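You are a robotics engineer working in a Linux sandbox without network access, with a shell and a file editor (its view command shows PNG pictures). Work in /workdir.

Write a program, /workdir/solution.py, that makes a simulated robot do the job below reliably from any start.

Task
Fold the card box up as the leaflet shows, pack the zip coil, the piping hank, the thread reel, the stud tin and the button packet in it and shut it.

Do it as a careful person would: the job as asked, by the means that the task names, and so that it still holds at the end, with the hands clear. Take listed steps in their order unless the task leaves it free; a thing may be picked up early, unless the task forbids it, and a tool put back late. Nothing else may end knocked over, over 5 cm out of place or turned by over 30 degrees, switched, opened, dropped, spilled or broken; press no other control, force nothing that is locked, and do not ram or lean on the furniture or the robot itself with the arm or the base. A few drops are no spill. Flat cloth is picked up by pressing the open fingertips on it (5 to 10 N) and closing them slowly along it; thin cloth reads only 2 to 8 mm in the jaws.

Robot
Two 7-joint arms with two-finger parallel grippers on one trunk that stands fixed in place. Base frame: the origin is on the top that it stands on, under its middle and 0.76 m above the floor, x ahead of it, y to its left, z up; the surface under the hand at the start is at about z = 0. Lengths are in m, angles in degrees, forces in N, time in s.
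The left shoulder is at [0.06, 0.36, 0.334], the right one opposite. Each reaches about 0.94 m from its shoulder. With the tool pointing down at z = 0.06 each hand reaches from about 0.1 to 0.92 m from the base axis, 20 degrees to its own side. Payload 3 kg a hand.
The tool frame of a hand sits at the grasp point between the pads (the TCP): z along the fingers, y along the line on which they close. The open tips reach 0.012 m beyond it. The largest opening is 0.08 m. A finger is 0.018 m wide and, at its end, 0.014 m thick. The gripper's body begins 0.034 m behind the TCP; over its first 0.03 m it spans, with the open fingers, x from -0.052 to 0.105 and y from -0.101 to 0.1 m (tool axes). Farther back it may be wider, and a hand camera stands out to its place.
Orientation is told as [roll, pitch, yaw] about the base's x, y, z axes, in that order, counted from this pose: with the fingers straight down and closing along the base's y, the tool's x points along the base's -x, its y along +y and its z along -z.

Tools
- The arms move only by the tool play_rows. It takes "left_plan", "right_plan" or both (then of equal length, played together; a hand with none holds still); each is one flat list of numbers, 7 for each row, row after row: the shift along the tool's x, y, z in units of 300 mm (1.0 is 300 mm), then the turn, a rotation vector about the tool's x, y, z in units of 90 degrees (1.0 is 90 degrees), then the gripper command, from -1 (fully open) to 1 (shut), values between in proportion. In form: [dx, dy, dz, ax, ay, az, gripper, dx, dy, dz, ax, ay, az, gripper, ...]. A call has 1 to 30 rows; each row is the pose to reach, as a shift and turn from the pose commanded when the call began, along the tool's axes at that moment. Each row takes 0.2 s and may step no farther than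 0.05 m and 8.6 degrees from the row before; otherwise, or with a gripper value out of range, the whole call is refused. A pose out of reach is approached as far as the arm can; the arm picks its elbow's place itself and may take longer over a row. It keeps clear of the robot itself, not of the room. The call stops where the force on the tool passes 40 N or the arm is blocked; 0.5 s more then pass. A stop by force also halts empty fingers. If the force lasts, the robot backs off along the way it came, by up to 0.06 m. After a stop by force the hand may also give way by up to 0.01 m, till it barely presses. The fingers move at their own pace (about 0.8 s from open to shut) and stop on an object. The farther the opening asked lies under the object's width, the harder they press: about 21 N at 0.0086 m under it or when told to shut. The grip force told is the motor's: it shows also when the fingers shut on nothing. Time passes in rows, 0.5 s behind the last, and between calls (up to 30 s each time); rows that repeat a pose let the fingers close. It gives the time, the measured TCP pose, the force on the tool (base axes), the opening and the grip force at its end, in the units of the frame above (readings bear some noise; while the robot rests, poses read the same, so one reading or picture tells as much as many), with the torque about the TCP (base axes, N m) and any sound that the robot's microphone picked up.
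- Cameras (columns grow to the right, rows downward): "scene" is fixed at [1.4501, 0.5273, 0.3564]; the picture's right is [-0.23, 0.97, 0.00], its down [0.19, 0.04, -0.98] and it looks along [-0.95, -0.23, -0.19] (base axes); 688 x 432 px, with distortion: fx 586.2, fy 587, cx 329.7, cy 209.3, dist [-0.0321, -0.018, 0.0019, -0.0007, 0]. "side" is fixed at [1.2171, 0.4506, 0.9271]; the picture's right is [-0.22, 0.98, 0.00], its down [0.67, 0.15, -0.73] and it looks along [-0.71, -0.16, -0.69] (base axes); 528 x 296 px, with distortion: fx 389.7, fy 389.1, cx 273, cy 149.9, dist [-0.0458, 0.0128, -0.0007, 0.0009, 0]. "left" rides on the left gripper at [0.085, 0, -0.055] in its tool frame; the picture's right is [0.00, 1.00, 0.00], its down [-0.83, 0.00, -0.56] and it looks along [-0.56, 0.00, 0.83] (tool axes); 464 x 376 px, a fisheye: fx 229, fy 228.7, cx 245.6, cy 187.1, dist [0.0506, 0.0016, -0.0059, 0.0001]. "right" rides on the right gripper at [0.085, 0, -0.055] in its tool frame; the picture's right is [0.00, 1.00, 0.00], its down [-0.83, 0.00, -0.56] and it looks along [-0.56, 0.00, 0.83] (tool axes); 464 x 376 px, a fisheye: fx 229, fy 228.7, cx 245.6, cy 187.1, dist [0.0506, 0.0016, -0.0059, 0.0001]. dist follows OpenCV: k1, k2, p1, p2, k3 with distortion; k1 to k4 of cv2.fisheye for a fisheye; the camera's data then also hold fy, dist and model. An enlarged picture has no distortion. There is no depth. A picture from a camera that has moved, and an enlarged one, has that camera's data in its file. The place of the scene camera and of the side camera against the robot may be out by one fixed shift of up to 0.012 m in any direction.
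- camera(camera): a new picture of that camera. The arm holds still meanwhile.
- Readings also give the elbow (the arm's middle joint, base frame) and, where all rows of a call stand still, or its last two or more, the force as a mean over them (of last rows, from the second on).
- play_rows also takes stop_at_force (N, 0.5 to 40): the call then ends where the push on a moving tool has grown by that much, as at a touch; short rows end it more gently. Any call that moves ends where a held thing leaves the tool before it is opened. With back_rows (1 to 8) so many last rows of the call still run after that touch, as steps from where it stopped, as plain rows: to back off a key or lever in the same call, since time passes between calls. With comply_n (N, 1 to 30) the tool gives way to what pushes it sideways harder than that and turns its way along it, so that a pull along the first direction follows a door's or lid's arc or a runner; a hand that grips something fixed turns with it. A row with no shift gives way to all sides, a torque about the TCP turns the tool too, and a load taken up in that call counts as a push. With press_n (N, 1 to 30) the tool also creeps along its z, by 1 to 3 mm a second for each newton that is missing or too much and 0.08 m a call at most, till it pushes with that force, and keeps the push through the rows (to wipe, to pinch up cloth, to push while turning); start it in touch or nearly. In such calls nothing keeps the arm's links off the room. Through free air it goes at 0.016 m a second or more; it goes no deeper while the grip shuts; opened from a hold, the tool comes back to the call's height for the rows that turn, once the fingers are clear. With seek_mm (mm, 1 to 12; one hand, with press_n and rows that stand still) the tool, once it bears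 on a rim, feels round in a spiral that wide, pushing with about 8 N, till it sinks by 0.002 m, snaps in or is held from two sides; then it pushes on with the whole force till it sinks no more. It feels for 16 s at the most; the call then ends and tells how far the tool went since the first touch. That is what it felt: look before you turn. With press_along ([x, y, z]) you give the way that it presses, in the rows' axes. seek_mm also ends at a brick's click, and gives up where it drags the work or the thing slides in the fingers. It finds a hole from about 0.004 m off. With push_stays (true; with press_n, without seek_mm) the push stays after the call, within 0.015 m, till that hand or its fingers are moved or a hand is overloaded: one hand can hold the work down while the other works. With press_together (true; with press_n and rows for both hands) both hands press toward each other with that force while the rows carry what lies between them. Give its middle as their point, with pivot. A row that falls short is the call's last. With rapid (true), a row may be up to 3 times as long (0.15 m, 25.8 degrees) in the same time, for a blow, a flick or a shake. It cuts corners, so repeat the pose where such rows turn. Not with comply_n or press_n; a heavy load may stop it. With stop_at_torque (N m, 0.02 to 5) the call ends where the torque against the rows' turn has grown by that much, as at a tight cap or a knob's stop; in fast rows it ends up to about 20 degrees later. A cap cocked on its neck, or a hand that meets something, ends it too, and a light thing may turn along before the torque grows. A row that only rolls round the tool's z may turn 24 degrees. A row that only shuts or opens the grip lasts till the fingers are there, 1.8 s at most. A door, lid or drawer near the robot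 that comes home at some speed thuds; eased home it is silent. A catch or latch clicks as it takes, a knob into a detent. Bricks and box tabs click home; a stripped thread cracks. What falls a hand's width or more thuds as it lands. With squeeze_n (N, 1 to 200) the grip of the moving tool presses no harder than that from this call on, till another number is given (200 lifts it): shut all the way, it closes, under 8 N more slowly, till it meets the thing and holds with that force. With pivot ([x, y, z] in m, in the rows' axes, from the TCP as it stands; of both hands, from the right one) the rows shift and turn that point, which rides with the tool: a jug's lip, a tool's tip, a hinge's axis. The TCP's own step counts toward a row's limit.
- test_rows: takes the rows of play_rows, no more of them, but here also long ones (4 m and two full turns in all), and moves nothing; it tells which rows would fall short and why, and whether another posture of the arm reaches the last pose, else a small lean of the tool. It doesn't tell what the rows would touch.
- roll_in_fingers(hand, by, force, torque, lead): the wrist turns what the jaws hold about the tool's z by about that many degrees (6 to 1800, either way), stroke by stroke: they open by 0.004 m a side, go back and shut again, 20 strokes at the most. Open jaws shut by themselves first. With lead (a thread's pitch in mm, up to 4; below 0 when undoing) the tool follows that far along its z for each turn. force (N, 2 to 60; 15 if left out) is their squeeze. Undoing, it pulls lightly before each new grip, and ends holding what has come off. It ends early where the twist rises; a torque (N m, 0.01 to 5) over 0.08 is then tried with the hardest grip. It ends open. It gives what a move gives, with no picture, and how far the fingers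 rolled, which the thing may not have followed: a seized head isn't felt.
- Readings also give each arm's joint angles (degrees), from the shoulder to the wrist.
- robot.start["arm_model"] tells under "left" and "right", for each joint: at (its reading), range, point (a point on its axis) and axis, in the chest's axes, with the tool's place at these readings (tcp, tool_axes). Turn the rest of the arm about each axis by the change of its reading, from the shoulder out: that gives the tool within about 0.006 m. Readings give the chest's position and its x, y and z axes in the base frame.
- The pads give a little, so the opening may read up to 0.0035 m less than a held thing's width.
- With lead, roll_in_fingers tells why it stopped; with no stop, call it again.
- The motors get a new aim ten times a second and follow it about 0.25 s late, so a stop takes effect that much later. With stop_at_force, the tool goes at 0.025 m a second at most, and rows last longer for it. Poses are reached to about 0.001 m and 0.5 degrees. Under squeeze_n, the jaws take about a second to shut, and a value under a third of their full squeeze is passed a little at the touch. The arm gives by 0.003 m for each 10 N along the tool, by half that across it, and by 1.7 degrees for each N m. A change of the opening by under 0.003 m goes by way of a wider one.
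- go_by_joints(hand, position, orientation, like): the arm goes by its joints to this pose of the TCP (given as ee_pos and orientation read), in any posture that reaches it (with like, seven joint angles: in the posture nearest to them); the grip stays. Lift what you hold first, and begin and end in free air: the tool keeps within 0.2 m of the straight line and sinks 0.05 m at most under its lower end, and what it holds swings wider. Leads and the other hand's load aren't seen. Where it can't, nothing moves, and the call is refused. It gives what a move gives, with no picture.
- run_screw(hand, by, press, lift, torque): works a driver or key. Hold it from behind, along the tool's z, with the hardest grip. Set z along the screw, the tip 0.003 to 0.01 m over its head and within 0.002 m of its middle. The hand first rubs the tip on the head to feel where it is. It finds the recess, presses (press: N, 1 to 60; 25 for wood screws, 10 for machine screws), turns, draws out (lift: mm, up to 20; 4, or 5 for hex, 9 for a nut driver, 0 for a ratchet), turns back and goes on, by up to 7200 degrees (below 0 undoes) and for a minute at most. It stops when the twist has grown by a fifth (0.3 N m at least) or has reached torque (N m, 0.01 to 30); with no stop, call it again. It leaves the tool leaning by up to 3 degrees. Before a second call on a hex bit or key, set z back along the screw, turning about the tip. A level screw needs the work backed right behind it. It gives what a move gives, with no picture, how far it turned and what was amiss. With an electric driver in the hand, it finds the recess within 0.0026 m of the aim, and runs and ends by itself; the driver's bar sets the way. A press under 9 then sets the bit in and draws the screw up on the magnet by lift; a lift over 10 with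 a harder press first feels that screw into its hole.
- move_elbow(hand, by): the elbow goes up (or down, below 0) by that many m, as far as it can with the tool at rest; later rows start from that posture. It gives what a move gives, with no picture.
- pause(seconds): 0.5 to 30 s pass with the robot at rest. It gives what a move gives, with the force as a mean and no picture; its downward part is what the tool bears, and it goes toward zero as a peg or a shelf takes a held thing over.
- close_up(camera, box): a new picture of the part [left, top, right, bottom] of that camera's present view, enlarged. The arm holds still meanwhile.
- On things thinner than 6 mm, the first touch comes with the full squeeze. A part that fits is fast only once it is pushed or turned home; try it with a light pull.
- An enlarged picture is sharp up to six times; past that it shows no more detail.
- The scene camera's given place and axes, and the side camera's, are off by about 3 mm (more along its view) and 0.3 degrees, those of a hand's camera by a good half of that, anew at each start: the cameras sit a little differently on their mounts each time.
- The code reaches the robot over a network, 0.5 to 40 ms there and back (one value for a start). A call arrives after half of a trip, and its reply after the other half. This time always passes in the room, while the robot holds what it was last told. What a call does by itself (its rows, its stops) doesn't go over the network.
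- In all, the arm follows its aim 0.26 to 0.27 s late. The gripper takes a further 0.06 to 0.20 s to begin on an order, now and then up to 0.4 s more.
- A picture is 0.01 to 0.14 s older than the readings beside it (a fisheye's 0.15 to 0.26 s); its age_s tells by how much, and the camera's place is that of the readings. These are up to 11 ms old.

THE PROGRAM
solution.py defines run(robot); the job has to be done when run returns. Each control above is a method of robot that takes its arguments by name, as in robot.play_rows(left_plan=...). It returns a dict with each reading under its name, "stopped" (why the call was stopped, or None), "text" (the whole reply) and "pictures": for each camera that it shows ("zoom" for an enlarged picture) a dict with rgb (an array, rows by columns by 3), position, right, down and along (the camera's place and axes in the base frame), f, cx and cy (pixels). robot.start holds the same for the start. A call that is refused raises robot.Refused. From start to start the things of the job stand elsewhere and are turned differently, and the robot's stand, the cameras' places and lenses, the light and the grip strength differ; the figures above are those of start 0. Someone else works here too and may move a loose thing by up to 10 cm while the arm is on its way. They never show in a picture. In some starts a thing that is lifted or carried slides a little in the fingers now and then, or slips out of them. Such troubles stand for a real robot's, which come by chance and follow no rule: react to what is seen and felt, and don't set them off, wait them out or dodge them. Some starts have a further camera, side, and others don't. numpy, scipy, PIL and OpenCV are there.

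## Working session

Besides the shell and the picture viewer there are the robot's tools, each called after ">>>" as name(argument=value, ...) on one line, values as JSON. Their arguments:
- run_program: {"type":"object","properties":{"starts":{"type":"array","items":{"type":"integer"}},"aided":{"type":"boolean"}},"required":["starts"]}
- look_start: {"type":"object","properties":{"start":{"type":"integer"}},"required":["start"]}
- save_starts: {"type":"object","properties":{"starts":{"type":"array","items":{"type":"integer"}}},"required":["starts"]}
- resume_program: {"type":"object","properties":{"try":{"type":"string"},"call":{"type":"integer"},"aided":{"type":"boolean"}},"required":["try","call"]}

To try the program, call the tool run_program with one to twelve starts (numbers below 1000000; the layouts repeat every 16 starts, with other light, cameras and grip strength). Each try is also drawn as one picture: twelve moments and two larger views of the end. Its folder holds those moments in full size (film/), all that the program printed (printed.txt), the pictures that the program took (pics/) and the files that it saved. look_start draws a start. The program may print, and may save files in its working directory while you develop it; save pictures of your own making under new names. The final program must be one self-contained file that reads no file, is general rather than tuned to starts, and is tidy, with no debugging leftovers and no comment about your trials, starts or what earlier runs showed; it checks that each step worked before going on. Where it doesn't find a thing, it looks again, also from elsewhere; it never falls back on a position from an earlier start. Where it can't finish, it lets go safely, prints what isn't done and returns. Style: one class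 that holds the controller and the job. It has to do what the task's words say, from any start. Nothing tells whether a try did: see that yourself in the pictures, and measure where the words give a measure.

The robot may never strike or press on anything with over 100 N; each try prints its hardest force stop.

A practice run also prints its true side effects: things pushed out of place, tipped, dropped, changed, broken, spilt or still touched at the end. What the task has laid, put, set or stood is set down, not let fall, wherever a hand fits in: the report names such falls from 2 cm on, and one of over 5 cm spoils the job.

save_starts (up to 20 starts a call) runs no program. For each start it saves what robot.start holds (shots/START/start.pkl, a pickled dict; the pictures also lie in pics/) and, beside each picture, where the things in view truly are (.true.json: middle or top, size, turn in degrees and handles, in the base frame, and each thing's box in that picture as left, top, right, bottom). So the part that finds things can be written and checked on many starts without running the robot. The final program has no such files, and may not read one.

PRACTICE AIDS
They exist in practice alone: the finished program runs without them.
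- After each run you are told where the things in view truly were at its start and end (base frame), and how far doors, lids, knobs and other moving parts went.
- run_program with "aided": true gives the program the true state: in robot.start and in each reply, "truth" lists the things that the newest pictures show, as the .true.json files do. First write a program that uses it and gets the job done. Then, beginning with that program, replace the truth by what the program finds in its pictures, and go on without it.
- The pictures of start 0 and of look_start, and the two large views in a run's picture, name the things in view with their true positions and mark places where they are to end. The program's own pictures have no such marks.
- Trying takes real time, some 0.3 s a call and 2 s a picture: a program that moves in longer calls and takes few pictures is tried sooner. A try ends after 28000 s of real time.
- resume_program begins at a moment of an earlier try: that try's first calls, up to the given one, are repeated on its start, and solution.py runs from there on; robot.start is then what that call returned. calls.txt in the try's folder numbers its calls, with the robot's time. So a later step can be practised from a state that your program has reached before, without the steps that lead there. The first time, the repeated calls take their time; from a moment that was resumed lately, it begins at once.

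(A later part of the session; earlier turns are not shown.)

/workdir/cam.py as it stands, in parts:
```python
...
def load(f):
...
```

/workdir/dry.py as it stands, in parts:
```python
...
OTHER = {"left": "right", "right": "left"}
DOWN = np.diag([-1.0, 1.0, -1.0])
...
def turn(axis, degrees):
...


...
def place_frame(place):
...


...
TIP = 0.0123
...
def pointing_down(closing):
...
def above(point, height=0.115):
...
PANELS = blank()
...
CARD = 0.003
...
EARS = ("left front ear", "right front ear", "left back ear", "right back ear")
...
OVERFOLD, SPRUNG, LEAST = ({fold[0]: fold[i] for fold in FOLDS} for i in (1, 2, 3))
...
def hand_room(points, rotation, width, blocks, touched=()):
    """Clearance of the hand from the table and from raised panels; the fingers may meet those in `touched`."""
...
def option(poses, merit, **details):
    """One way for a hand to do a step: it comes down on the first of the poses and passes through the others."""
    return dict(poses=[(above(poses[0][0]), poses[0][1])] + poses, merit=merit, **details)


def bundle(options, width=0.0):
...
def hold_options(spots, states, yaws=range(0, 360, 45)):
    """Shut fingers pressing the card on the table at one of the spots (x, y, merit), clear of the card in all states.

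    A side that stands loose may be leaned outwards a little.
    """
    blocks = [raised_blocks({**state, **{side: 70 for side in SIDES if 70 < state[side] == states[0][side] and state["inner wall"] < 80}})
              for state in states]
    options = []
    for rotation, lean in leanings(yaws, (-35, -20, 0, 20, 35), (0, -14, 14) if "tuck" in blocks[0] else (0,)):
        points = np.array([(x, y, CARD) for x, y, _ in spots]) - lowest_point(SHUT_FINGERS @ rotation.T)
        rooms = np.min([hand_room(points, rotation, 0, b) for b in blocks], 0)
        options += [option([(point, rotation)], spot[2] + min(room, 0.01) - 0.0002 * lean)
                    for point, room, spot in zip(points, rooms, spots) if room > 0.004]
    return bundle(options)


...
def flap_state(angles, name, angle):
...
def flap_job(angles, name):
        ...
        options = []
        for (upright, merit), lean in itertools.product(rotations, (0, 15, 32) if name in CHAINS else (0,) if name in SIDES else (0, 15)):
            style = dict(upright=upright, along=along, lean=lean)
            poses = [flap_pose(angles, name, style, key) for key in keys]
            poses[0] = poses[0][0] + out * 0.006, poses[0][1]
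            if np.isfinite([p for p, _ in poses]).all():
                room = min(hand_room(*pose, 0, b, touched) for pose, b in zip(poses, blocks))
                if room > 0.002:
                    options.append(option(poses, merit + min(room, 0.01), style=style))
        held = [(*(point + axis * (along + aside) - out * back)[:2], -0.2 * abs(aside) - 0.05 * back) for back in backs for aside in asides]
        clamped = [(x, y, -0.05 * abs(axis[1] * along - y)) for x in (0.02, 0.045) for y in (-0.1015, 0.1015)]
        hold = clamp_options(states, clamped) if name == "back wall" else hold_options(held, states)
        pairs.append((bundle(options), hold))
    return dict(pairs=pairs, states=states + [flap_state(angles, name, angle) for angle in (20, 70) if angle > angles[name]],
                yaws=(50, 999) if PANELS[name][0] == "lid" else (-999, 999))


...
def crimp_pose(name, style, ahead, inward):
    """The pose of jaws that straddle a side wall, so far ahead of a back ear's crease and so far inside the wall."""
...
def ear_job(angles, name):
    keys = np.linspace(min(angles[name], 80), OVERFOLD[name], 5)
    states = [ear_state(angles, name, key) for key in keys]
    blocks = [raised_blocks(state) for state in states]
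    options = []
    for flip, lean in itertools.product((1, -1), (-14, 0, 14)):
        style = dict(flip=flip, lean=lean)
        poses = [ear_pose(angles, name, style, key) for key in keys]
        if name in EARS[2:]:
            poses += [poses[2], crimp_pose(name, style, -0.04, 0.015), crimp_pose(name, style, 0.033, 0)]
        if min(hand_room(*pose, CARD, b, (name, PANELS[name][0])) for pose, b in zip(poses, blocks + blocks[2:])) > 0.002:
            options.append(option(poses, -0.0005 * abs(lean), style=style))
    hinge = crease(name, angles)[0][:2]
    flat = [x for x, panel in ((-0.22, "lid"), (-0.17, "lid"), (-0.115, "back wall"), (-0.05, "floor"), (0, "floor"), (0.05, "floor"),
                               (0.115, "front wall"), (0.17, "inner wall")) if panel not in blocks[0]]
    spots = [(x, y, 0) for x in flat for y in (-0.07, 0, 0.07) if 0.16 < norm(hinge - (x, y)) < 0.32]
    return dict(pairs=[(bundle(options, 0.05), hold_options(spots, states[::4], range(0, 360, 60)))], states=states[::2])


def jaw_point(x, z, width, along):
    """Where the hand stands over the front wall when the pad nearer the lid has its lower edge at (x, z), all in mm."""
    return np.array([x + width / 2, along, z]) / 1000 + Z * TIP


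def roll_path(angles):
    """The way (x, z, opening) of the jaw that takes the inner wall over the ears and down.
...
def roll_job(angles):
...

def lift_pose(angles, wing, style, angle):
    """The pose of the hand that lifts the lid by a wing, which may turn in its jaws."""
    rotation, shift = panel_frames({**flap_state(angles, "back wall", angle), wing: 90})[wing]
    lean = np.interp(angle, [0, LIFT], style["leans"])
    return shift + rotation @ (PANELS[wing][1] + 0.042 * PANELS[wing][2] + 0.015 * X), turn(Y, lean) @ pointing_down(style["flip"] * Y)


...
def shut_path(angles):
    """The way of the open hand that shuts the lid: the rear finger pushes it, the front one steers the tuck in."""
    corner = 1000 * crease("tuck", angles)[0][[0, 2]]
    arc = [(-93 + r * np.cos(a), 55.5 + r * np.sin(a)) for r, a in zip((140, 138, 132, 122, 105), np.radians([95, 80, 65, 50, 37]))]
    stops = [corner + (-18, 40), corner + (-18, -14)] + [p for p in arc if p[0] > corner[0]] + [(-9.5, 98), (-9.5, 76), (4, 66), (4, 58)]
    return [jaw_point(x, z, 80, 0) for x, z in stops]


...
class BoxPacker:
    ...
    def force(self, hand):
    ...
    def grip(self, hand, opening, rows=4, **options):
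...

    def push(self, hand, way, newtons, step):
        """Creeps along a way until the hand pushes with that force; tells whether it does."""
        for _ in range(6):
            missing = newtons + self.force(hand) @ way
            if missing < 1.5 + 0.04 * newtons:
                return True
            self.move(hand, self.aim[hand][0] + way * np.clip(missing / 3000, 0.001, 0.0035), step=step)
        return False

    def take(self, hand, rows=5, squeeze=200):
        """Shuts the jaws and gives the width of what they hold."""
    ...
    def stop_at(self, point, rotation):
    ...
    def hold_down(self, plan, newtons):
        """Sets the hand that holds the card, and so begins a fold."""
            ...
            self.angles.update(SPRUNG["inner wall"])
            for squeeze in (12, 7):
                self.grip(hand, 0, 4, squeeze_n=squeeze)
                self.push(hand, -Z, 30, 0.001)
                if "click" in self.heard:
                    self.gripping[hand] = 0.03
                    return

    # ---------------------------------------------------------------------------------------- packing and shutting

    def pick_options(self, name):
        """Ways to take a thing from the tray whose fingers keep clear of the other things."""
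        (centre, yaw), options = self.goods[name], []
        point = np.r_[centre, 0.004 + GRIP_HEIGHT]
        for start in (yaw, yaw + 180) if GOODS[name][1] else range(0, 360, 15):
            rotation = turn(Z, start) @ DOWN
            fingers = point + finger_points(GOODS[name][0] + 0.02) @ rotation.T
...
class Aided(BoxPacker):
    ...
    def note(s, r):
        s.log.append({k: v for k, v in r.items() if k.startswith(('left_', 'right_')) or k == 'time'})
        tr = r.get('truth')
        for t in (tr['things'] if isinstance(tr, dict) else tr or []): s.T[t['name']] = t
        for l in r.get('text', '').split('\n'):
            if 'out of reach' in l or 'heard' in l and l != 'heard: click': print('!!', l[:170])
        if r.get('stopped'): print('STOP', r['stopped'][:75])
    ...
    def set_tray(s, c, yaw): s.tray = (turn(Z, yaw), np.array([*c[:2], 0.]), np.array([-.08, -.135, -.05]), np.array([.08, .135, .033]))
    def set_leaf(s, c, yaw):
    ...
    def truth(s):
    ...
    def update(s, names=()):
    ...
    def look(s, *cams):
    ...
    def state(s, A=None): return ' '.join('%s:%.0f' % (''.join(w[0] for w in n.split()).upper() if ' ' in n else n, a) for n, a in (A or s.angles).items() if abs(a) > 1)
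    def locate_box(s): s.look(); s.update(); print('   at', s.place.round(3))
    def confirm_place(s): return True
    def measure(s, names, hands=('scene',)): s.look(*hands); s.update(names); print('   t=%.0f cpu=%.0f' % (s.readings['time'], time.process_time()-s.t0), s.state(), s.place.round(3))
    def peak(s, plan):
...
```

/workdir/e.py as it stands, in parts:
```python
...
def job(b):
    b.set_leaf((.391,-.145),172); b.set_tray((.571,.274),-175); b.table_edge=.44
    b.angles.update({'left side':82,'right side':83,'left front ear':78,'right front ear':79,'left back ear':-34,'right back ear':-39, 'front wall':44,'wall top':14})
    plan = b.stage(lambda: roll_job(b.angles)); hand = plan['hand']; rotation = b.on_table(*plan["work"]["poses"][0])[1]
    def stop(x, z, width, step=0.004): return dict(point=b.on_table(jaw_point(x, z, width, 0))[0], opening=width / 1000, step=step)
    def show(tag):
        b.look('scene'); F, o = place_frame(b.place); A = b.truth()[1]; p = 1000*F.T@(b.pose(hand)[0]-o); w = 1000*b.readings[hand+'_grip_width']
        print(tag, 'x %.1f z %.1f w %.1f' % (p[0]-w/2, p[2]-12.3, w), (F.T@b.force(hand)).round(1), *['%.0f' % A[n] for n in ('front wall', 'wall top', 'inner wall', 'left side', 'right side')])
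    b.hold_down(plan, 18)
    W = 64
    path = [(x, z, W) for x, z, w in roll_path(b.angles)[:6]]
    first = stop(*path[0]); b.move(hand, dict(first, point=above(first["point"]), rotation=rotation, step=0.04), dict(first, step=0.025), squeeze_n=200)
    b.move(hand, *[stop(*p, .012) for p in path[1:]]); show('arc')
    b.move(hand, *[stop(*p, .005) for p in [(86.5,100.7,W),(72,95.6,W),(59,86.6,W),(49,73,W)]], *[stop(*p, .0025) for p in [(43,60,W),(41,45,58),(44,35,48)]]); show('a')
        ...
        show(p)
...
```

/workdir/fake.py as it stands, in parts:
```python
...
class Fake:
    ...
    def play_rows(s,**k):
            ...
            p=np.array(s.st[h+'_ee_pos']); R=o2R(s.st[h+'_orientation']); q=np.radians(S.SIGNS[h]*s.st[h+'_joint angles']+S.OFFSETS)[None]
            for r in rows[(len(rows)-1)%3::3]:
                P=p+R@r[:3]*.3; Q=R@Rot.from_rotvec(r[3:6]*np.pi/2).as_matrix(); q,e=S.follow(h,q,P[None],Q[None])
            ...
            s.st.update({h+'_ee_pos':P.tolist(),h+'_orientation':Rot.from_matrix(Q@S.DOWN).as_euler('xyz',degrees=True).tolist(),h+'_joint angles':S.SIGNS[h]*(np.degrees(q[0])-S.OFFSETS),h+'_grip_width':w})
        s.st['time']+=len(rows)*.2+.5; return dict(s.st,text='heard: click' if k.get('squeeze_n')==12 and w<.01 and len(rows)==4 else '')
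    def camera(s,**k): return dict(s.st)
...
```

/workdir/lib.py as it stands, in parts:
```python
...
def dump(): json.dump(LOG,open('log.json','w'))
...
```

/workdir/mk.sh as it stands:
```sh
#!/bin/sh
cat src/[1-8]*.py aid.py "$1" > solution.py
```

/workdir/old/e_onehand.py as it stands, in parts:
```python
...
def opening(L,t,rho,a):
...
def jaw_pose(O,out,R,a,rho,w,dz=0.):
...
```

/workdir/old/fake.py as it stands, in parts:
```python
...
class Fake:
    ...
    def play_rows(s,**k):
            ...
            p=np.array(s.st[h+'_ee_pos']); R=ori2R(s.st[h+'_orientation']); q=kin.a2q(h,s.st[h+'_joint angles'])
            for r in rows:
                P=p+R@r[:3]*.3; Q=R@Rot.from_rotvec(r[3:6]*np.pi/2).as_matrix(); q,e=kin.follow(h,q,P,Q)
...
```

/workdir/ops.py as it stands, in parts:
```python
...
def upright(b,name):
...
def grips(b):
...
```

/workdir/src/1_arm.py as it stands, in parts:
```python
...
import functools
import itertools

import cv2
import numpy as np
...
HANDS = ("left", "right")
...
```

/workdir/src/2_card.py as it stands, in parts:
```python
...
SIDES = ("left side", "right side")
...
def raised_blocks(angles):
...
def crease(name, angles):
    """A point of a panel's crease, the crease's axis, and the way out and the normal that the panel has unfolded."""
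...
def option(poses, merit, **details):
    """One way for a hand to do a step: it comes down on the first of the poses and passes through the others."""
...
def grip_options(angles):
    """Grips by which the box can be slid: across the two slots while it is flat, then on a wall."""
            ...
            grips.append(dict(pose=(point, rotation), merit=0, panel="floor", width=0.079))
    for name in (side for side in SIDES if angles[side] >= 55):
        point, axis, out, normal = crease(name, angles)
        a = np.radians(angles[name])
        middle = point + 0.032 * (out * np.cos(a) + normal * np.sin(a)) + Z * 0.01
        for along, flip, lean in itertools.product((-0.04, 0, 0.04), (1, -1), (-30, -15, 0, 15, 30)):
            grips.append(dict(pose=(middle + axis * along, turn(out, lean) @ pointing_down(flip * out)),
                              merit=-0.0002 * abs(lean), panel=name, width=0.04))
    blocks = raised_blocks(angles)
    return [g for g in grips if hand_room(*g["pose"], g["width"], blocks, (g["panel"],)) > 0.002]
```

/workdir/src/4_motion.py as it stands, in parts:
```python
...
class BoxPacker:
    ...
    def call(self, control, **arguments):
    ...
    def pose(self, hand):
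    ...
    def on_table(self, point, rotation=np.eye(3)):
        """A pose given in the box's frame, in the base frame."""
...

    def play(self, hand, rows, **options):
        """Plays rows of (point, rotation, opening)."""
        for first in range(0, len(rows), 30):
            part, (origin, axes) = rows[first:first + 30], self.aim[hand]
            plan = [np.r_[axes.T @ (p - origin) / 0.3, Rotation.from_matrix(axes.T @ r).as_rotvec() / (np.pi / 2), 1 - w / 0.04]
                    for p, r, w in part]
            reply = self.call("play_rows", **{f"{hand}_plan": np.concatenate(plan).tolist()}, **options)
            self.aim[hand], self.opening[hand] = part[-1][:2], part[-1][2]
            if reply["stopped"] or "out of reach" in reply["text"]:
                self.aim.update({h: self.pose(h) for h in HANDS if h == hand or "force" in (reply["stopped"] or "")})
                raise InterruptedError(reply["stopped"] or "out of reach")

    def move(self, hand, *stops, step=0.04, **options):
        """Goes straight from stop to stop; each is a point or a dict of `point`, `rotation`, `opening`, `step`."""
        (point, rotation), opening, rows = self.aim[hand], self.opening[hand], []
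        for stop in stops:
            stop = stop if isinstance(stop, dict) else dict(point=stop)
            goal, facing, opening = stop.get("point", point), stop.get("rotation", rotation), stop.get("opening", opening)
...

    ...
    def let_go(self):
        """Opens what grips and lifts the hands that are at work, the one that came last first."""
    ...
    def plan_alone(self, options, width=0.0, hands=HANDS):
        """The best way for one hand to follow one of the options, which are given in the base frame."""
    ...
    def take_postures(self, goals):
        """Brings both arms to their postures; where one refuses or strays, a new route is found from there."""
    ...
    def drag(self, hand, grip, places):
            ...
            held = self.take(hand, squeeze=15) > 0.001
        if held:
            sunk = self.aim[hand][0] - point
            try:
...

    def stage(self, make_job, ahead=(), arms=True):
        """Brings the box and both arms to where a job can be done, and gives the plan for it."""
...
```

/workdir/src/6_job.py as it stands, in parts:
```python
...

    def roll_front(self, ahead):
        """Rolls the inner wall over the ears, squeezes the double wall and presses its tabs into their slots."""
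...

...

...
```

```bash
cd /workdir; export OMP_NUM_THREADS=1 OPENBLAS_NUM_THREADS=1; python3 - <<'E'
p='src/4_motion.py'; s=open(p).read()
a=s.index("    def play(self"); b=s.index("    def move(self")
s=s[:a]+'''    def play(self, hand, rows, **options):
        """Plays rows of (point, rotation, opening). Card may slip from the jaws unheeded unless they have taken it."""
        while rows:
            part, (origin, axes) = rows[:30], self.aim[hand]
            plan = [np.r_[axes.T @ (p - origin) / 0.3, Rotation.from_matrix(axes.T @ r).as_rotvec() / (np.pi / 2), 1 - w / 0.04]
                    for p, r, w in part]
            reply = self.call("play_rows", **{f"{hand}_plan": np.concatenate(plan).tolist()}, **options)
            stop = reply["stopped"] or ("out of reach" if "out of reach" in reply["text"] else "")
            self.aim[hand], self.opening[hand], rows = part[-1][:2], part[-1][2], rows[30:]
            if stop:
                self.aim.update({h: self.pose(h) for h in HANDS if h == hand or "force" in stop})
                slip = re.search(r"row (\\d+).*left the tool", stop)
                if not slip or hand in self.gripping:
                    raise InterruptedError(stop)
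                rows = part[max(int(slip[1]) - 2, 0):] + rows

'''+s[b:]
open(p,'w').write(s)
p='src/1_arm.py'; s=open(p).read()
s=s.replace("import itertools\n","import itertools\nimport re\n"); open(p,'w').write(s)
E
./mk.sh e.py
```

```text
(no output)
```

>>> resume_program(try="runs/047_start4", call=115, aided=true)

```text
start 4: the program ran to its end; ended at 288 s after 43 calls; force stops 0; side effects: none; picture: runs/064_start4/film.png
truly, at the start (base frame, m): card box middle [0.279, 0.179, 0.002], turned 112.0 degrees; zip coil middle [0.6, 0.366, 0.017], turned -175.0 degrees; card box inside top [0.278, 0.178, 0.003], turned 112.0 degrees; piping hank middle [0.607, 0.276, 0.016], turned -175.0 degrees; thread reel middle [0.527, 0.32, 0.018], turned -175.0 degrees; stud tin middle [0.538, 0.211, 0.015], turned -175.0 degrees; button packet middle [0.615, 0.182, 0.016], turned -175.0 degrees; card box right front ear middle [0.335, 0.34, 0.002], turned to -0.0 degrees (shut 90.0, open 0.0); card box inner wall middle [0.439, 0.245, 0.002], turned to -0.0 degrees (shut 90.0, open 0.0); card box wall top middle [0.412, 0.233, 0.002], turned to -0.0 degrees (shut 90.0, open 0.0); card box front wall middle [0.384, 0.222, 0.002], turned to -0.0 degrees (shut 90.0, open 0.0); card box right side middle [0.231, 0.297, 0.002], turned to 0.0 degrees (shut 90.0, open 0.0); leaflet middle [0.391, -0.145, 0.133], turned 172.0 degrees; card box left front ear middle [0.432, 0.103, 0.002], turned to -0.0 degrees (shut 90.0, open 0.0); notions tray middle [0.571, 0.274, 0.006], turned -175.0 degrees; iron heat dial middle [0.92, -0.035, 0.087], turned to 0.0 degrees (shut 0.0, open 270.0)
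truly, at the end (base frame, m): card box middle [0.282, 0.209, 0.002], turned 29.0 degrees; zip coil middle [0.6, 0.366, 0.017], turned -175.0 degrees; card box inside top [0.281, 0.211, 0.003], turned 29.0 degrees; piping hank middle [0.607, 0.276, 0.016], turned -175.0 degrees; thread reel middle [0.527, 0.32, 0.018], turned -175.0 degrees; stud tin middle [0.538, 0.211, 0.015], turned -175.0 degrees; button packet middle [0.615, 0.182, 0.016], turned -175.0 degrees; card box inner wall middle [0.329, 0.125, 0.06], turned to 70.0 degrees (shut 90.0, open 0.0); card box wall top middle [0.34, 0.104, 0.046], turned to 34.9 degrees (shut 90.0, open 0.0); card box front wall middle [0.332, 0.119, 0.022], turned to 51.2 degrees (shut 90.0, open 0.0); card box right front ear middle [0.388, 0.17, 0.029], turned to 85.5 degrees (shut 90.0, open 0.0); card box left front ear middle [0.259, 0.099, 0.029], turned to 85.8 degrees (shut 90.0, open 0.0); card box right back ear middle [0.337, 0.361, 0.027], turned to -38.9 degrees (shut 90.0, open 0.0); card box right lid wing middle [0.276, 0.463, 0.002], turned to 0.3 degrees (shut 90.0, open 0.0); card box lid middle [0.175, 0.403, 0.002], turned to -0.0 degrees (shut 90.0, open 0.0); card box back wall middle [0.227, 0.309, 0.002], turned to 0.0 degrees (shut 90.0, open 0.0)
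truly, parts that move: card box right front ear turns from 90 (shut) to 0 (open) degrees: -0 at the start, -0 to 94.3 on the way, 85.5 at the end; card box inner wall turns from 90 (shut) to 0 (open) degrees: -0 at the start, -0 to 121.8 on the way, 70 at the end; card box wall top turns from 90 (shut) to 0 (open) degrees: -0 at the start, -0 to 63.2 on the way, 34.9 at the end; card box front wall turns from 90 (shut) to 0 (open) degrees: -0 at the start, -0 to 90.7 on the way, 51.2 at the end; card box right side turns from 90 (shut) to 0 (open) degrees: 0 at the start, 0 to 82.9 on the way, 82.9 at the end; card box left front ear turns from 90 (shut) to 0 (open) degrees: -0 at the start, -0 to 94.3 on the way, 85.8 at the end; iron heat dial turns from 0 (shut) to 270 (open) degrees: 0 at the start, 0 to 0 on the way, 0 at the end; card box right back ear turns from 90 (shut) to 0 (open) degrees: -38.7 at the start, -39.1 to -38.5 on the way, -38.9 at the end
   at [  0.283   0.209 -61.   ]
FW:44 WT:14 LFE:78 RS:83 RFE:79 RBE:-39
  right works, clear 0.010 [ 0.  0. 90.] hold [-0.17   0.06   0.018] [ 0. 35. 45.]
arc x 105.3 z 102.4 w 63.8 [1.3 0.1 0.6] 78 17 2 82 83
a x 42.8 z 38.7 w 48.0 [-0.7  0.5  6. ] 91 52 67 82 83
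STOP stopped in row 6 (right hand): the held thing left the tool; the commanded 
b x 56.1 z 18.1 w 34.3 [-0.4  0.   2. ] 88 52 97 82 83
STOP stopped in row 2 (right hand): the held thing left the tool; the commanded 
(66, 16, 24) x 65.5 z 15.6 w 24.4 [-0.2 -0.3  2. ] 89 50 111 82 83
(76, 16, 14) x 75.3 z 15.4 w 14.2 [-0.5 -0.4 -0.3] 90 52 120 82 83
(84.5, 16, 0) x 80.5 z 15.5 w 8.6 [-0.6  0.2 -0.1] 90 58 122 82 83
(84.5, 16, 0) x 80.5 z 15.4 w 8.6 [-0.3  0.3 -0.1] 90 58 121 82 83
push x 79.6 z 15.2 w 8.7 [0.9 0.2 5.6] 90 59 120 82 83
push x 79.6 z 15.1 w 8.7 [ 2.2 -1.9 13.9] 90 60 120 82 83
push x 79.7 z 14.3 w 8.9 [ 4.1 -4.7 18. ] 90 60 119 82 83
push x 79.4 z 12.3 w 8.8 [ 1.9 -2.8 16.6] 90 61 119 82 83
push x 79.3 z 12.2 w 8.8 [ 5.7 -5.9 24.8] 90 61 118 82 83
push x 79.2 z 12.0 w 8.8 [ 6.7 -8.4 32. ] 90 63 116 82 83

   t=288 cpu=3 FW:51 WT:35 IW:70 LS:82 LFE:86 LBE:-34 RS:83 RFE:86 RBE:-39 [  0.282   0.209 -61.   ]
```

```bash
cd /workdir; export OMP_NUM_THREADS=1 OPENBLAS_NUM_THREADS=1; python3 - <<'E'
p='src/2_card.py'; s=open(p).read()
a=s.index("    for name in (side for side in SIDES if angles[side] >= 55):"); b=s.index("    blocks = raised_blocks(angles)\n    return [g for g in grips")
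s=s[:a]+'''    for name in (side for side in SIDES if angles[side] >= 55):
        point, axis, out, _ = crease(name, angles)
        inwards = turn(axis, 0 if angles["inner wall"] > 80 else 2.5)
        for along, flip, lean in itertools.product((-0.04, 0, 0.04), (1, -1), (-30, -15, 0, 15, 30)):
            grips.append(dict(pose=(point + inwards @ Z * 0.042 + axis * along, inwards @ turn(out, lean) @ pointing_down(flip * out)),
                              merit=-0.0002 * abs(lean), panel=name, width=0.044))
'''+s[b:]
open(p,'w').write(s)
p='src/4_motion.py'; s=open(p).read()
s=s.replace('''        if held:
            sunk =''','''        if held and len(places):
            sunk =''')
open(p,'w').write(s)
p='src/6_job.py'; s=open(p).read()
s=s.replace('''    def roll_front(self, ahead):''','''    def upright_side(self, name):
        """Pinches a side so that it stands upright. While it leans outwards its ear sticks up and blocks the inner wall."""
        plan = self.plan_alone([option([self.on_table(*g["pose"])], g["merit"], grip=g)
                                for g in grip_options(self.angles) if g["panel"] == name], 0.04)
        if plan and self.take_postures(plan["postures"]) and self.confirm_place():
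            self.drag(plan["hand"], plan["work"]["grip"], [])
            self.let_go()

    def roll_front(self, ahead):''')
open(p,'w').write(s)
s=open('e.py').read()
s=s.replace("    plan = b.stage(","    for n in SIDES: b.upright_side(n); b.measure(SIDES, ('left', 'right', 'scene'))\n    plan = b.stage(")
s=s.replace("b.look('scene'); F","b.look('scene', 'left', 'right'); F")
open('e.py','w').write(s)
E
./mk.sh e.py
```

```text
(no output)
```

>>> resume_program(try="runs/047_start4", call=115, aided=true)

```text
start 4: the program ran to its end; ended at 312 s after 90 calls; force stops 1, the hardest at 40 N; side effects: none; picture: runs/065_start4/film.png
truly, at the start (base frame, m): card box middle [0.279, 0.179, 0.002], turned 112.0 degrees; zip coil middle [0.6, 0.366, 0.017], turned -175.0 degrees; card box inside top [0.278, 0.178, 0.003], turned 112.0 degrees; piping hank middle [0.607, 0.276, 0.016], turned -175.0 degrees; thread reel middle [0.527, 0.32, 0.018], turned -175.0 degrees; stud tin middle [0.538, 0.211, 0.015], turned -175.0 degrees; button packet middle [0.615, 0.182, 0.016], turned -175.0 degrees; card box right front ear middle [0.335, 0.34, 0.002], turned to -0.0 degrees (shut 90.0, open 0.0); card box inner wall middle [0.439, 0.245, 0.002], turned to -0.0 degrees (shut 90.0, open 0.0); card box wall top middle [0.412, 0.233, 0.002], turned to -0.0 degrees (shut 90.0, open 0.0); card box front wall middle [0.384, 0.222, 0.002], turned to -0.0 degrees (shut 90.0, open 0.0); card box right side middle [0.231, 0.297, 0.002], turned to 0.0 degrees (shut 90.0, open 0.0); leaflet middle [0.391, -0.145, 0.133], turned 172.0 degrees; card box left front ear middle [0.432, 0.103, 0.002], turned to -0.0 degrees (shut 90.0, open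 0.0); notions tray middle [0.571, 0.274, 0.006], turned -175.0 degrees; iron heat dial middle [0.92, -0.035, 0.087], turned to 0.0 degrees (shut 0.0, open 270.0)
truly, at the end (base frame, m): card box middle [0.286, 0.208, 0.002], turned 29.0 degrees; zip coil middle [0.6, 0.366, 0.017], turned -175.0 degrees; card box inside top [0.285, 0.209, 0.003], turned 29.0 degrees; piping hank middle [0.607, 0.276, 0.016], turned -175.0 degrees; thread reel middle [0.527, 0.32, 0.018], turned -175.0 degrees; stud tin middle [0.538, 0.211, 0.015], turned -175.0 degrees; button packet middle [0.615, 0.182, 0.016], turned -175.0 degrees; card box inner wall middle [0.331, 0.125, 0.061], turned to 47.6 degrees (shut 90.0, open 0.0); card box wall top middle [0.343, 0.104, 0.046], turned to 54.9 degrees (shut 90.0, open 0.0); card box front wall middle [0.335, 0.117, 0.022], turned to 51.2 degrees (shut 90.0, open 0.0); card box right front ear middle [0.39, 0.168, 0.029], turned to 86.5 degrees (shut 90.0, open 0.0); card box left front ear middle [0.263, 0.098, 0.028], turned to 86.6 degrees (shut 90.0, open 0.0); card box right back ear middle [0.34, 0.359, 0.028], turned to -38.9 degrees (shut 90.0, open 0.0); card box lid middle [0.18, 0.402, 0.002], turned to 0.0 degrees (shut 90.0, open 0.0); card box right lid wing middle [0.281, 0.461, 0.002], turned to 0.4 degrees (shut 90.0, open 0.0); card box back wall middle [0.231, 0.307, 0.002], turned to -0.0 degrees (shut 90.0, open 0.0)
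truly, parts that move: card box right front ear turns from 90 (shut) to 0 (open) degrees: -0 at the start, -0 to 93.5 on the way, 86.5 at the end; card box inner wall turns from 90 (shut) to 0 (open) degrees: -0 at the start, -0 to 83.3 on the way, 47.6 at the end; card box wall top turns from 90 (shut) to 0 (open) degrees: -0 at the start, -0 to 97.8 on the way, 54.9 at the end; card box front wall turns from 90 (shut) to 0 (open) degrees: -0 at the start, -0 to 90.5 on the way, 51.2 at the end; card box right side turns from 90 (shut) to 0 (open) degrees: 0 at the start, 0 to 91.9 on the way, 89 at the end; card box left front ear turns from 90 (shut) to 0 (open) degrees: -0 at the start, -0 to 90.1 on the way, 86.6 at the end; iron heat dial turns from 0 (shut) to 270 (open) degrees: 0 at the start, 0 to 0 on the way, 0 at the end; card box right back ear turns from 90 (shut) to 0 (open) degrees: -38.7 at the start, -49.5 to -38.6 on the way, -38.9 at the end
   at [  0.283   0.209 -61.   ]
FW:44 WT:14 LFE:78 RS:83 RFE:79 RBE:-39
   t=250 cpu=0 FW:42 WT:14 LS:89 LFE:85 LBE:-34 RS:83 RFE:79 RBE:-39 [  0.284   0.21  -61.   ]
   t=264 cpu=0 FW:41 WT:14 LS:89 LFE:85 LBE:-34 RS:90 RFE:86 RBE:-39 [  0.284   0.209 -61.   ]
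  right works, clear 0.010 [ 0.  0. 90.] hold [-0.17   0.06   0.018] [ 0. 35. 45.]
arc x 104.7 z 102.4 w 63.4 [ 0.6 -0.4  0.5] 78 17 2 89 90
a x 43.2 z 37.0 w 47.4 [1.3 1.  3.7] 90 94 22 89 90
b x 53.8 z 19.3 w 34.4 [-1.9  0.3  4.6] 90 98 47 89 90
STOP stopped in row 2 (right hand): the held thing left the tool; the commanded 
STOP stopped in row 2 (left hand): the force on the tool passed its limit at 40 
(66, 16, 24) x 61.4 z 19.8 w 21.5 [ 2.9 -0.8  2.9] 89 95 66 89 90
(76, 16, 14) x 70.6 z 20.1 w 19.1 [-2.5 -1.   8.7] 89 88 76 89 90
(84.5, 16, 0) x 72.0 z 20.3 w 18.0 [-3.   0.8  6.4] 89 86 78 89 90
(84.5, 16, 0) x 72.3 z 20.3 w 18.1 [-2.1 -0.2 10.2] 89 85 81 89 90
push x 72.2 z 20.3 w 18.2 [-1.9 -1.9 12.7] 89 84 81 89 90
push x 72.2 z 19.9 w 18.2 [-0.7 -5.2 22.1] 89 84 82 89 90
push x 71.7 z 17.6 w 18.9 [-1.8 -1.8 21.2] 89 84 82 89 89
push x 71.2 z 15.4 w 19.3 [-2.1 -1.3 24.1] 89 84 82 89 89
push x 70.7 z 12.1 w 19.9 [-3.  -1.2 23.5] 89 83 83 89 89
push x 70.3 z 10.5 w 20.2 [-1.6 -1.9 28.1] 89 83 83 89 89

   t=312 cpu=2 FW:51 WT:55 IW:48 LS:89 LFE:87 LBE:-34 RS:89 RFE:86 RBE:-39 [  0.286   0.208 -61.   ]
```

```bash
cd /workdir; export OMP_NUM_THREADS=1 OPENBLAS_NUM_THREADS=1; cat > e.py <<'E'
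def run(robot):
    b = Aided(robot)
    try: b.locate_box(); print(b.state()); job(b)
    finally: json.dump(b.log, open('log.json', 'w'), default=list)
def job(b):
    b.set_leaf((.391,-.145),172); b.set_tray((.571,.274),-175); b.table_edge=.44
    b.angles.update({'left side':82,'right side':83,'left front ear':78,'right front ear':79,'left back ear':-34,'right back ear':-39, 'front wall':44,'wall top':14})
    for n in SIDES: b.upright_side(n); b.measure(SIDES)
    plan = b.stage(lambda: roll_job(b.angles)); hand = plan['hand']; R0 = plan["work"]["poses"][0][1]
    def stop(x, z, w, tilt=0, step=0.004):
        T = turn(Y, -tilt); return dict(b.stop_at(np.array([x, 0, z])/1000 + T@[w/2000, 0, TIP], T@R0), opening=w/1000, step=step)
    def show(tag):
        b.look(hand); F, o = place_frame(b.place); A = b.truth()[1]; p = 1000*F.T@(b.pose(hand)[0]-o); w = 1000*b.readings[hand+'_grip_width']
        print(tag, 'tcp %.1f %.1f w %.1f' % (p[0], p[2], w), (F.T@b.force(hand)).round(1), *['%.0f' % A[n] for n in ('front wall', 'wall top', 'inner wall')], b.truth()[0].round(3))
    b.hold_down(plan, 18)
    W = 64; T = 13
    path = [(x, z, W) for x, z, w in roll_path(b.angles)[:6]]
    first = stop(*path[0]); b.move(hand, dict(first, point=above(first["point"]), step=0.04), dict(first, step=0.025), squeeze_n=200)
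    b.move(hand, *[stop(*p, 0, .012) for p in path[1:]], *[stop(*p, 0, .005) for p in [(86.5,100.7,W),(72,95.6,W),(59,86.6,W),(49,73,W)]], *[stop(*p, 0, .003) for p in [(43,60,W),(41,45,58),(44,35,48)]]); show('a')
    b.move(OTHER[hand], b.aim[OTHER[hand]][0] + Z * 0.003, step=0.002)
    b.move(hand, stop(48,26,44,T/2), stop(53,19,40,T)); show('b')
    b.move(OTHER[hand], b.aim[OTHER[hand]][0] + Z * 0.008, step=0.004)
    for x, z in [(60,19),(67,21),(73,23),(78,25)]:
        b.move(hand, stop(x, z, (92-x)/.975, T, .002)); show((x, z))
    b.grip(hand, 0, 4); show('shut')
    b.move(hand, dict(stop(83.5, 22, 0, 0, .002))); show('upright')
    b.grip(hand, 0, 4, squeeze_n=12)
    for k in range(8):
        b.move(hand, b.aim[hand][0]-Z*.003, step=.001); show('push')
        if b.force(hand)[2] > 25: break
    print(b.heard)
    b.gripping[hand] = .08; b.let_go(); b.measure([])
E
./mk.sh e.py
```

```text
(no output)
```

>>> resume_program(try="runs/047_start4", call=115, aided=true)

```text
start 4: the program ran to its end; ended at 318 s after 67 calls; force stops 0; side effects: none; picture: runs/066_start4/film.png
truly, at the start (base frame, m): card box middle [0.279, 0.179, 0.002], turned 112.0 degrees; zip coil middle [0.6, 0.366, 0.017], turned -175.0 degrees; card box inside top [0.278, 0.178, 0.003], turned 112.0 degrees; piping hank middle [0.607, 0.276, 0.016], turned -175.0 degrees; thread reel middle [0.527, 0.32, 0.018], turned -175.0 degrees; stud tin middle [0.538, 0.211, 0.015], turned -175.0 degrees; button packet middle [0.615, 0.182, 0.016], turned -175.0 degrees; card box right front ear middle [0.335, 0.34, 0.002], turned to -0.0 degrees (shut 90.0, open 0.0); card box inner wall middle [0.439, 0.245, 0.002], turned to -0.0 degrees (shut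 90.0, open 0.0); card box wall top middle [0.412, 0.233, 0.002], turned to -0.0 degrees (shut 90.0, open 0.0); card box front wall middle [0.384, 0.222, 0.002], turned to -0.0 degrees (shut 90.0, open 0.0); card box right side middle [0.231, 0.297, 0.002], turned to 0.0 degrees (shut 90.0, open 0.0); leaflet middle [0.391, -0.145, 0.133], turned 172.0 degrees; card box left front ear middle [0.432, 0.103, 0.002], turned to -0.0 degrees (shut 90.0, open 0.0); notions tray middle [0.571, 0.274, 0.006], turned -175.0 degrees; iron heat dial middle [0.92, -0.035, 0.087], turned to 0.0 degrees (shut 0.0, open 270.0)
truly, at the end (base frame, m): card box middle [0.283, 0.21, 0.002], turned 29.0 degrees; zip coil middle [0.6, 0.366, 0.017], turned -175.0 degrees; card box inside top [0.282, 0.211, 0.003], turned 29.0 degrees; piping hank middle [0.607, 0.276, 0.016], turned -175.0 degrees; thread reel middle [0.527, 0.32, 0.018], turned -175.0 degrees; stud tin middle [0.538, 0.211, 0.015], turned -175.0 degrees; button packet middle [0.615, 0.182, 0.016], turned -175.0 degrees; card box wall top middle [0.323, 0.136, 0.055], turned to 87.3 degrees (shut 90.0, open 0.0); card box inner wall middle [0.321, 0.14, 0.029], turned to 91.9 degrees (shut 90.0, open 0.0); card box front wall middle [0.325, 0.133, 0.028], turned to 89.5 degrees (shut 90.0, open 0.0); card box right front ear middle [0.386, 0.171, 0.028], turned to 89.6 degrees (shut 90.0, open 0.0); card box left front ear middle [0.26, 0.102, 0.028], turned to 89.6 degrees (shut 90.0, open 0.0); card box right back ear middle [0.336, 0.36, 0.028], turned to -38.9 degrees (shut 90.0, open 0.0); card box right lid wing middle [0.277, 0.463, 0.002], turned to 0.3 degrees (shut 90.0, open 0.0); card box lid middle [0.176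, 0.403, 0.002], turned to 0.1 degrees (shut 90.0, open 0.0); card box back wall middle [0.228, 0.309, 0.002], turned to -0.2 degrees (shut 90.0, open 0.0)
truly, parts that move: card box right front ear turns from 90 (shut) to 0 (open) degrees: -0 at the start, -0 to 95.1 on the way, 89.6 at the end; card box inner wall turns from 90 (shut) to 0 (open) degrees: -0 at the start, -0 to 109.8 on the way, 91.9 at the end; card box wall top turns from 90 (shut) to 0 (open) degrees: -0 at the start, -0 to 98.3 on the way, 87.3 at the end; card box front wall turns from 90 (shut) to 0 (open) degrees: -0 at the start, -0 to 90.7 on the way, 89.5 at the end; card box right side turns from 90 (shut) to 0 (open) degrees: 0 at the start, 0 to 92 on the way, 89.8 at the end; card box left front ear turns from 90 (shut) to 0 (open) degrees: -0 at the start, -0 to 94.8 on the way, 89.6 at the end; iron heat dial turns from 0 (shut) to 270 (open) degrees: 0 at the start, 0 to 0 on the way, 0 at the end; card box right back ear turns from 90 (shut) to 0 (open) degrees: -38.7 at the start, -43.8 to -38.6 on the way, -38.9 at the end
   at [  0.283   0.209 -61.   ]
FW:44 WT:14 LFE:78 RS:83 RFE:79 RBE:-39
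   t=250 cpu=0 FW:42 WT:14 LS:89 LFE:85 LBE:-34 RS:83 RFE:79 RBE:-39 [  0.284   0.21  -61.   ]
   t=264 cpu=0 FW:41 WT:14 LS:89 LFE:85 LBE:-34 RS:90 RFE:86 RBE:-39 [  0.284   0.209 -61.   ]
  right works, clear 0.010 [ 0.  0. 90.] hold [-0.17   0.06   0.018] [ 0. 35. 45.]
a tcp 66.9 49.2 w 47.8 [1.1 1.3 3.9] 91 96 20 [  0.284   0.209 -61.   ]
b tcp 68.6 39.0 w 41.6 [6.  0.8 8. ] 90 98 41 [  0.284   0.209 -61.   ]
STOP stopped in row 2 (right hand): the held thing left the tool; the commanded 
(60, 19) tcp 72.7 35.8 w 36.0 [-0.3  0.4  1.5] 90 97 50 [  0.284   0.207 -61.   ]
(67, 21) tcp 76.3 36.0 w 26.9 [-1.3 -0.1  3.4] 90 97 61 [  0.283   0.208 -61.   ]
(73, 23) tcp 79.8 37.7 w 22.6 [ 0.1 -1.1  3.9] 90 84 79 [  0.285   0.206 -61.   ]
(78, 25) tcp 82.5 40.3 w 17.6 [-0.  -0.7  2.6] 90 72 99 [  0.285   0.206 -61.   ]
shut tcp 82.4 39.8 w 12.4 [1.3 0.2 3.3] 90 70 110 [  0.283   0.209 -61.   ]
upright tcp 83.3 37.7 w 9.0 [-1.4 -3.2  7.4] 90 70 110 [  0.283   0.209 -61.   ]
push tcp 83.5 37.1 w 9.4 [ 1.4 -1.9 11.4] 90 77 104 [  0.284   0.209 -61.   ]
!! heard: click, click
push tcp 83.2 35.7 w 9.4 [ 0.5 -3.2 17. ] 90 80 100 [  0.284   0.209 -61.   ]
push tcp 83.0 33.3 w 9.3 [ 1.6 -1.6 17.6] 90 80 100 [  0.284   0.209 -61.   ]
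push tcp 82.7 30.3 w 9.3 [ 1.2 -0.3 16.7] 90 81 100 [  0.283   0.209 -61.   ]
push tcp 82.3 26.9 w 9.3 [ 0.4 -1.  16.4] 90 81 99 [  0.283   0.21  -61.   ]
push tcp 82.0 23.9 w 9.3 [-1.1 -0.1 15.6] 90 82 98 [  0.283   0.21  -61.   ]
push tcp 81.5 22.5 w 9.3 [ 0.  -4.3 20. ] 90 83 97 [  0.283   0.211 -61.   ]
push tcp 81.5 22.2 w 9.3 [ 0.1 -5.6 26.7] 90 86 95 [  0.283   0.211 -61.   ]
heard: click, click
   t=318 cpu=1 FW:90 WT:87 IW:92 LS:89 LFE:90 LBE:-34 RS:90 RFE:90 RBE:-39 [  0.283   0.21  -61.   ]
```

```bash
cd /workdir; export OMP_NUM_THREADS=1 OPENBLAS_NUM_THREADS=1; cp -r src old/src_ctx8
python3 - <<'E'
p='src/2_card.py'; s=open(p).read()
a=s.index("def jaw_point("); b=s.index("def lift_pose(")
s=s[:a]+'''def jaw_pose(upright, along, x, z, width, tilt=0):
    """The pose of a hand across the front wall whose pad nearer the lid has its lower edge at (x, z); lengths in mm."""
    lean = turn(Y, -tilt)
    return (np.array([x, along, z]) + lean[:, 0] * width / 2) / 1000 + lean[:, 2] * TIP, lean @ upright


def roll_path(angles):
    """The way (x, z, opening, tilt) of the jaw that takes the inner wall over the ears and down."""
    over = {0: (86.5, 100.7, 64), 19: (72, 95.6, 64), 40: (59, 86.6, 64), 64: (49, 73, 64), 84: (43, 60, 64), 123: (41, 45, 58),
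            124: (44, 35, 48), 140: (48, 26, 44, 6.5), 150: (53, 19, 40, 13)}
    wall, bend = angles["front wall"], min(angles["wall top"] + 0.88 * angles["inner wall"], 105)
    if bend < 35:
        arc = zip((96, 96, 96, 97, 98, 100), np.radians([18, 30, 45, 60, 75, 88]))
        return [(101 + r * np.cos(a), 1.5 + r * np.sin(a), 64) for r, a in arc] + list(over.values())
    arc = zip(np.radians(np.linspace(wall, 90, 4)), np.radians(bend + np.array([-20, 4, 8, 12])))
    return ([(86.5 + 53 * np.cos(a) + 40 * np.cos(a + b), 1.5 + 53 * np.sin(a) + 40 * np.sin(a + b), 64) for a, b in arc]
            + [stop for reached, stop in over.items() if reached > bend + 17])


# The jaws close tilted, so that their pads shift the inner wall upwards; its tabs would otherwise dig into the floor.
CLOSING_PATH = [(x, z, (92 - x) / 0.975, 13) for x, z in ((60, 19), (67, 21), (73, 23), (78, 25))]


def roll_job(angles):
    path = roll_path(angles)
    keys = [path[0], path[len(path) // 3], path[-5], path[-1], (83.5, 10, 0)]
    options = [option([jaw_pose(pointing_down(flip * X), along, *key) for key in keys], -abs(along) * 0.0001, along=along)
               for flip in (1, -1) for along in (-20, 0, 20)]
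    state = flap_state(angles, "front wall", 180)
    spots = [(x, y, 0.05 * x - 0.1 * abs(y)) for x in (-0.23, -0.17, -0.115) for y in (-0.06, 0, 0.06)]
    return dict(pairs=[(bundle(options, 0.064), hold_options(spots, [state]))], states=[state])


'''+s[b:]
s=s.replace('''    return [jaw_point(x, z, 80, 0) for x, z in stops]''','''    return [jaw_pose(DOWN, 0, x, z, 80)[0] for x, z in stops]''')
s=s.replace('''    """One way for a hand to do a step: it comes down on the first of the poses and passes through the others."""
    return dict(poses=[(above(poses[0][0]), poses[0][1])] + poses, merit=merit, **details)''','''    """One way for a hand to do a step: it comes down on the first of the poses, passes through the others and rises."""
    first, last = ([(above(point), rotation)] for point, rotation in (poses[0], poses[-1]))
    return dict(poses=first + poses + last * (len(poses) > 1), merit=merit, **details)''')
s=s.replace('''if 70 < state[side] == states[0][side] and state["inner wall"] < 80}})''','''if 70 < state[side] == states[0][side] and states[0]["front wall"] < 80}})''')
s=s.replace('''                    options.append(option(poses, merit + min(room, 0.01), style=style))
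        held''','''                    options.append(option(poses + poses[-3:-2], merit + min(room, 0.01), style=style))
        held''')
s=s.replace('''            poses += [poses[2], crimp_pose(name, style, -0.04, 0.015), crimp_pose(name, style, 0.033, 0)]
        if min(hand_room(*pose, CARD, b, (name, PANELS[name][0])) for pose, b in zip(poses, blocks + blocks[2:])) > 0.002:
            options.append(option(poses, -0.0005 * abs(lean), style=style))''','''            poses += [poses[2], crimp_pose(name, style, -0.04, 0.015), crimp_pose(name, style, 0.033, 0)]
        if min(hand_room(*pose, CARD, b, (name, PANELS[name][0])) for pose, b in zip(poses, blocks + blocks[2:])) > 0.002:
            options.append(option(poses + poses[-2 if name in EARS[2:] else -3:][:1], -0.0005 * abs(lean), style=style))''')
open(p,'w').write(s)

p='src/6_job.py'; s=open(p).read()
a=s.index("    def roll_front("); b=s.index("    # ---------------------------------------------------------------------------------------- packing")
s=s[:a]+'''    def roll_front(self, ahead):
        """Rolls the inner wall over the ears, squeezes the double wall and presses its tabs into their slots."""
        self.stage(lambda: roll_job(self.angles), ahead, arms=False)
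        for side in SIDES:
            if self.angles[side] < 88:
                self.upright_side(side)
        plan = self.stage(lambda: roll_job(self.angles))
        hand, holder = plan["hand"], OTHER[plan["hand"]]

        def stop(x, z, width, tilt=0):
            step = 0.012 if x > 90 else 0.005 if z > 70 else 0.003
            return dict(self.stop_at(*jaw_pose(plan["work"]["poses"][0][1], plan["work"]["along"], x, z, width, tilt)),
                        opening=width / 1000, step=step)

        self.hold_down(plan, 18)
        first, *path = [stop(*spot) for spot in roll_path(self.angles)]
        self.move(hand, dict(first, point=above(first["point"]), step=0.04), dict(first, step=0.025), squeeze_n=200)
        self.angles.update({"front wall": 50, "wall top": 50, "inner wall": 40})
        self.move(hand, *path[:-2])
        self.push(holder, -Z, 8, 0.002, ease=True)
        self.move(hand, *path[-2:])
        self.move(holder, self.pose(holder)[0] + Z * 0.006, step=0.003)
        self.move(hand, *[dict(stop(*spot), step=0.0015) for spot in CLOSING_PATH])
        width = self.take(hand)
        self.gripping[hand], self.heard = 0.08, ""
        self.peak(plan)
        if width < 0.015:
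            self.move(hand, dict(stop(83.5, 22, 0), step=0.002))
            self.grip(hand, 0, 3, squeeze_n=12)
            self.move(hand, dict(stop(83.5, 9, 0), step=0.001))
            self.push(hand, -Z, 26, 0.001)
            if "click" in self.heard:
                self.angles.update(SPRUNG["inner wall"])
                self.gripping[hand] = 0.03

'''+s[b:]
s=s.replace('''            self.drag(plan["hand"], plan["work"]["grip"], [])
            self.let_go()''','''            self.drag(plan["hand"], plan["work"]["grip"], [])
            self.let_go()
            self.measure(SIDES)''')
open(p,'w').write(s)

p='src/4_motion.py'; s=open(p).read()
s=s.replace('''    def push(self, hand, way, newtons, step):
        """Creeps along a way until the hand pushes with that force; tells whether it does."""
        for _ in range(6):
            missing = newtons + self.force(hand) @ way
''','''    def push(self, hand, way, newtons, step, ease=False):
        """Creeps along a way until the hand pushes with that force, or back if it may ease; tells whether it does."""
        for _ in range(6):
            missing = newtons + self.force(hand) @ way
            if ease and missing < -3:
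                self.move(hand, self.aim[hand][0] + way * missing / 4000, step=step)
                return True
''')
open(p,'w').write(s)
p='fake.py'; s=open(p).read()
s=s.replace("for r in rows[(len(rows)-1)%3::3]:","for r in rows:")
s=s.replace("'heard: click' if k.get('squeeze_n')==12 and w<.01 and len(rows)==4 else ''","'heard: click'")
open(p,'w').write(s)
E
cat src/[1-8]*.py aid.py e_main.py > dry.py
cat > t2.py <<'E'
import sys
from dry import *
from fake import Fake
import matplotlib
E
python3 -c "import matplotlib" ; python3 - <<'E'
import json,glob
for i in (6,7):
    T={}
    for f in glob.glob(f'shots/{i}/pics/*.true.json'):
        for t in json.load(open(f))['things']: T[t['name']]=t
    for n in ('card box','leaflet','notions tray','zip coil','piping hank','thread reel','stud tin','button packet'): print(i,n,T[n]['centre'],T[n]['yaw'])
E
```

```text
6 card box [0.142, 0.177, 0.002] 102.0
6 leaflet [0.313, -0.133, 0.133] -175.0
6 notions tray [0.453, 0.312, 0.006] -173.0
6 zip coil [0.477, 0.406, 0.017] -173.0
6 piping hank [0.488, 0.316, 0.016] -173.0
6 thread reel [0.407, 0.356, 0.018] -173.0
6 stud tin [0.423, 0.248, 0.015] -173.0
6 button packet [0.5, 0.222, 0.016] -173.0
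7 card box [0.264, 0.223, 0.002] 107.0
7 leaflet [0.324, -0.156, 0.133] 174.0
7 notions tray [0.651, 0.217, 0.006] 29.0
7 zip coil [0.663, 0.121, 0.017] 29.0
7 piping hank [0.619, 0.2, 0.016] 29.0
7 thread reel [0.71, 0.193, 0.018] 29.0
7 stud tin [0.655, 0.288, 0.015] 29.0
7 button packet [0.573, 0.283, 0.016] 29.0Traceback (most recent call last):
  File "<string>", line 1, in <module>
    import matplotlib
ModuleNotFoundError: No module named 'matplotlib'
```

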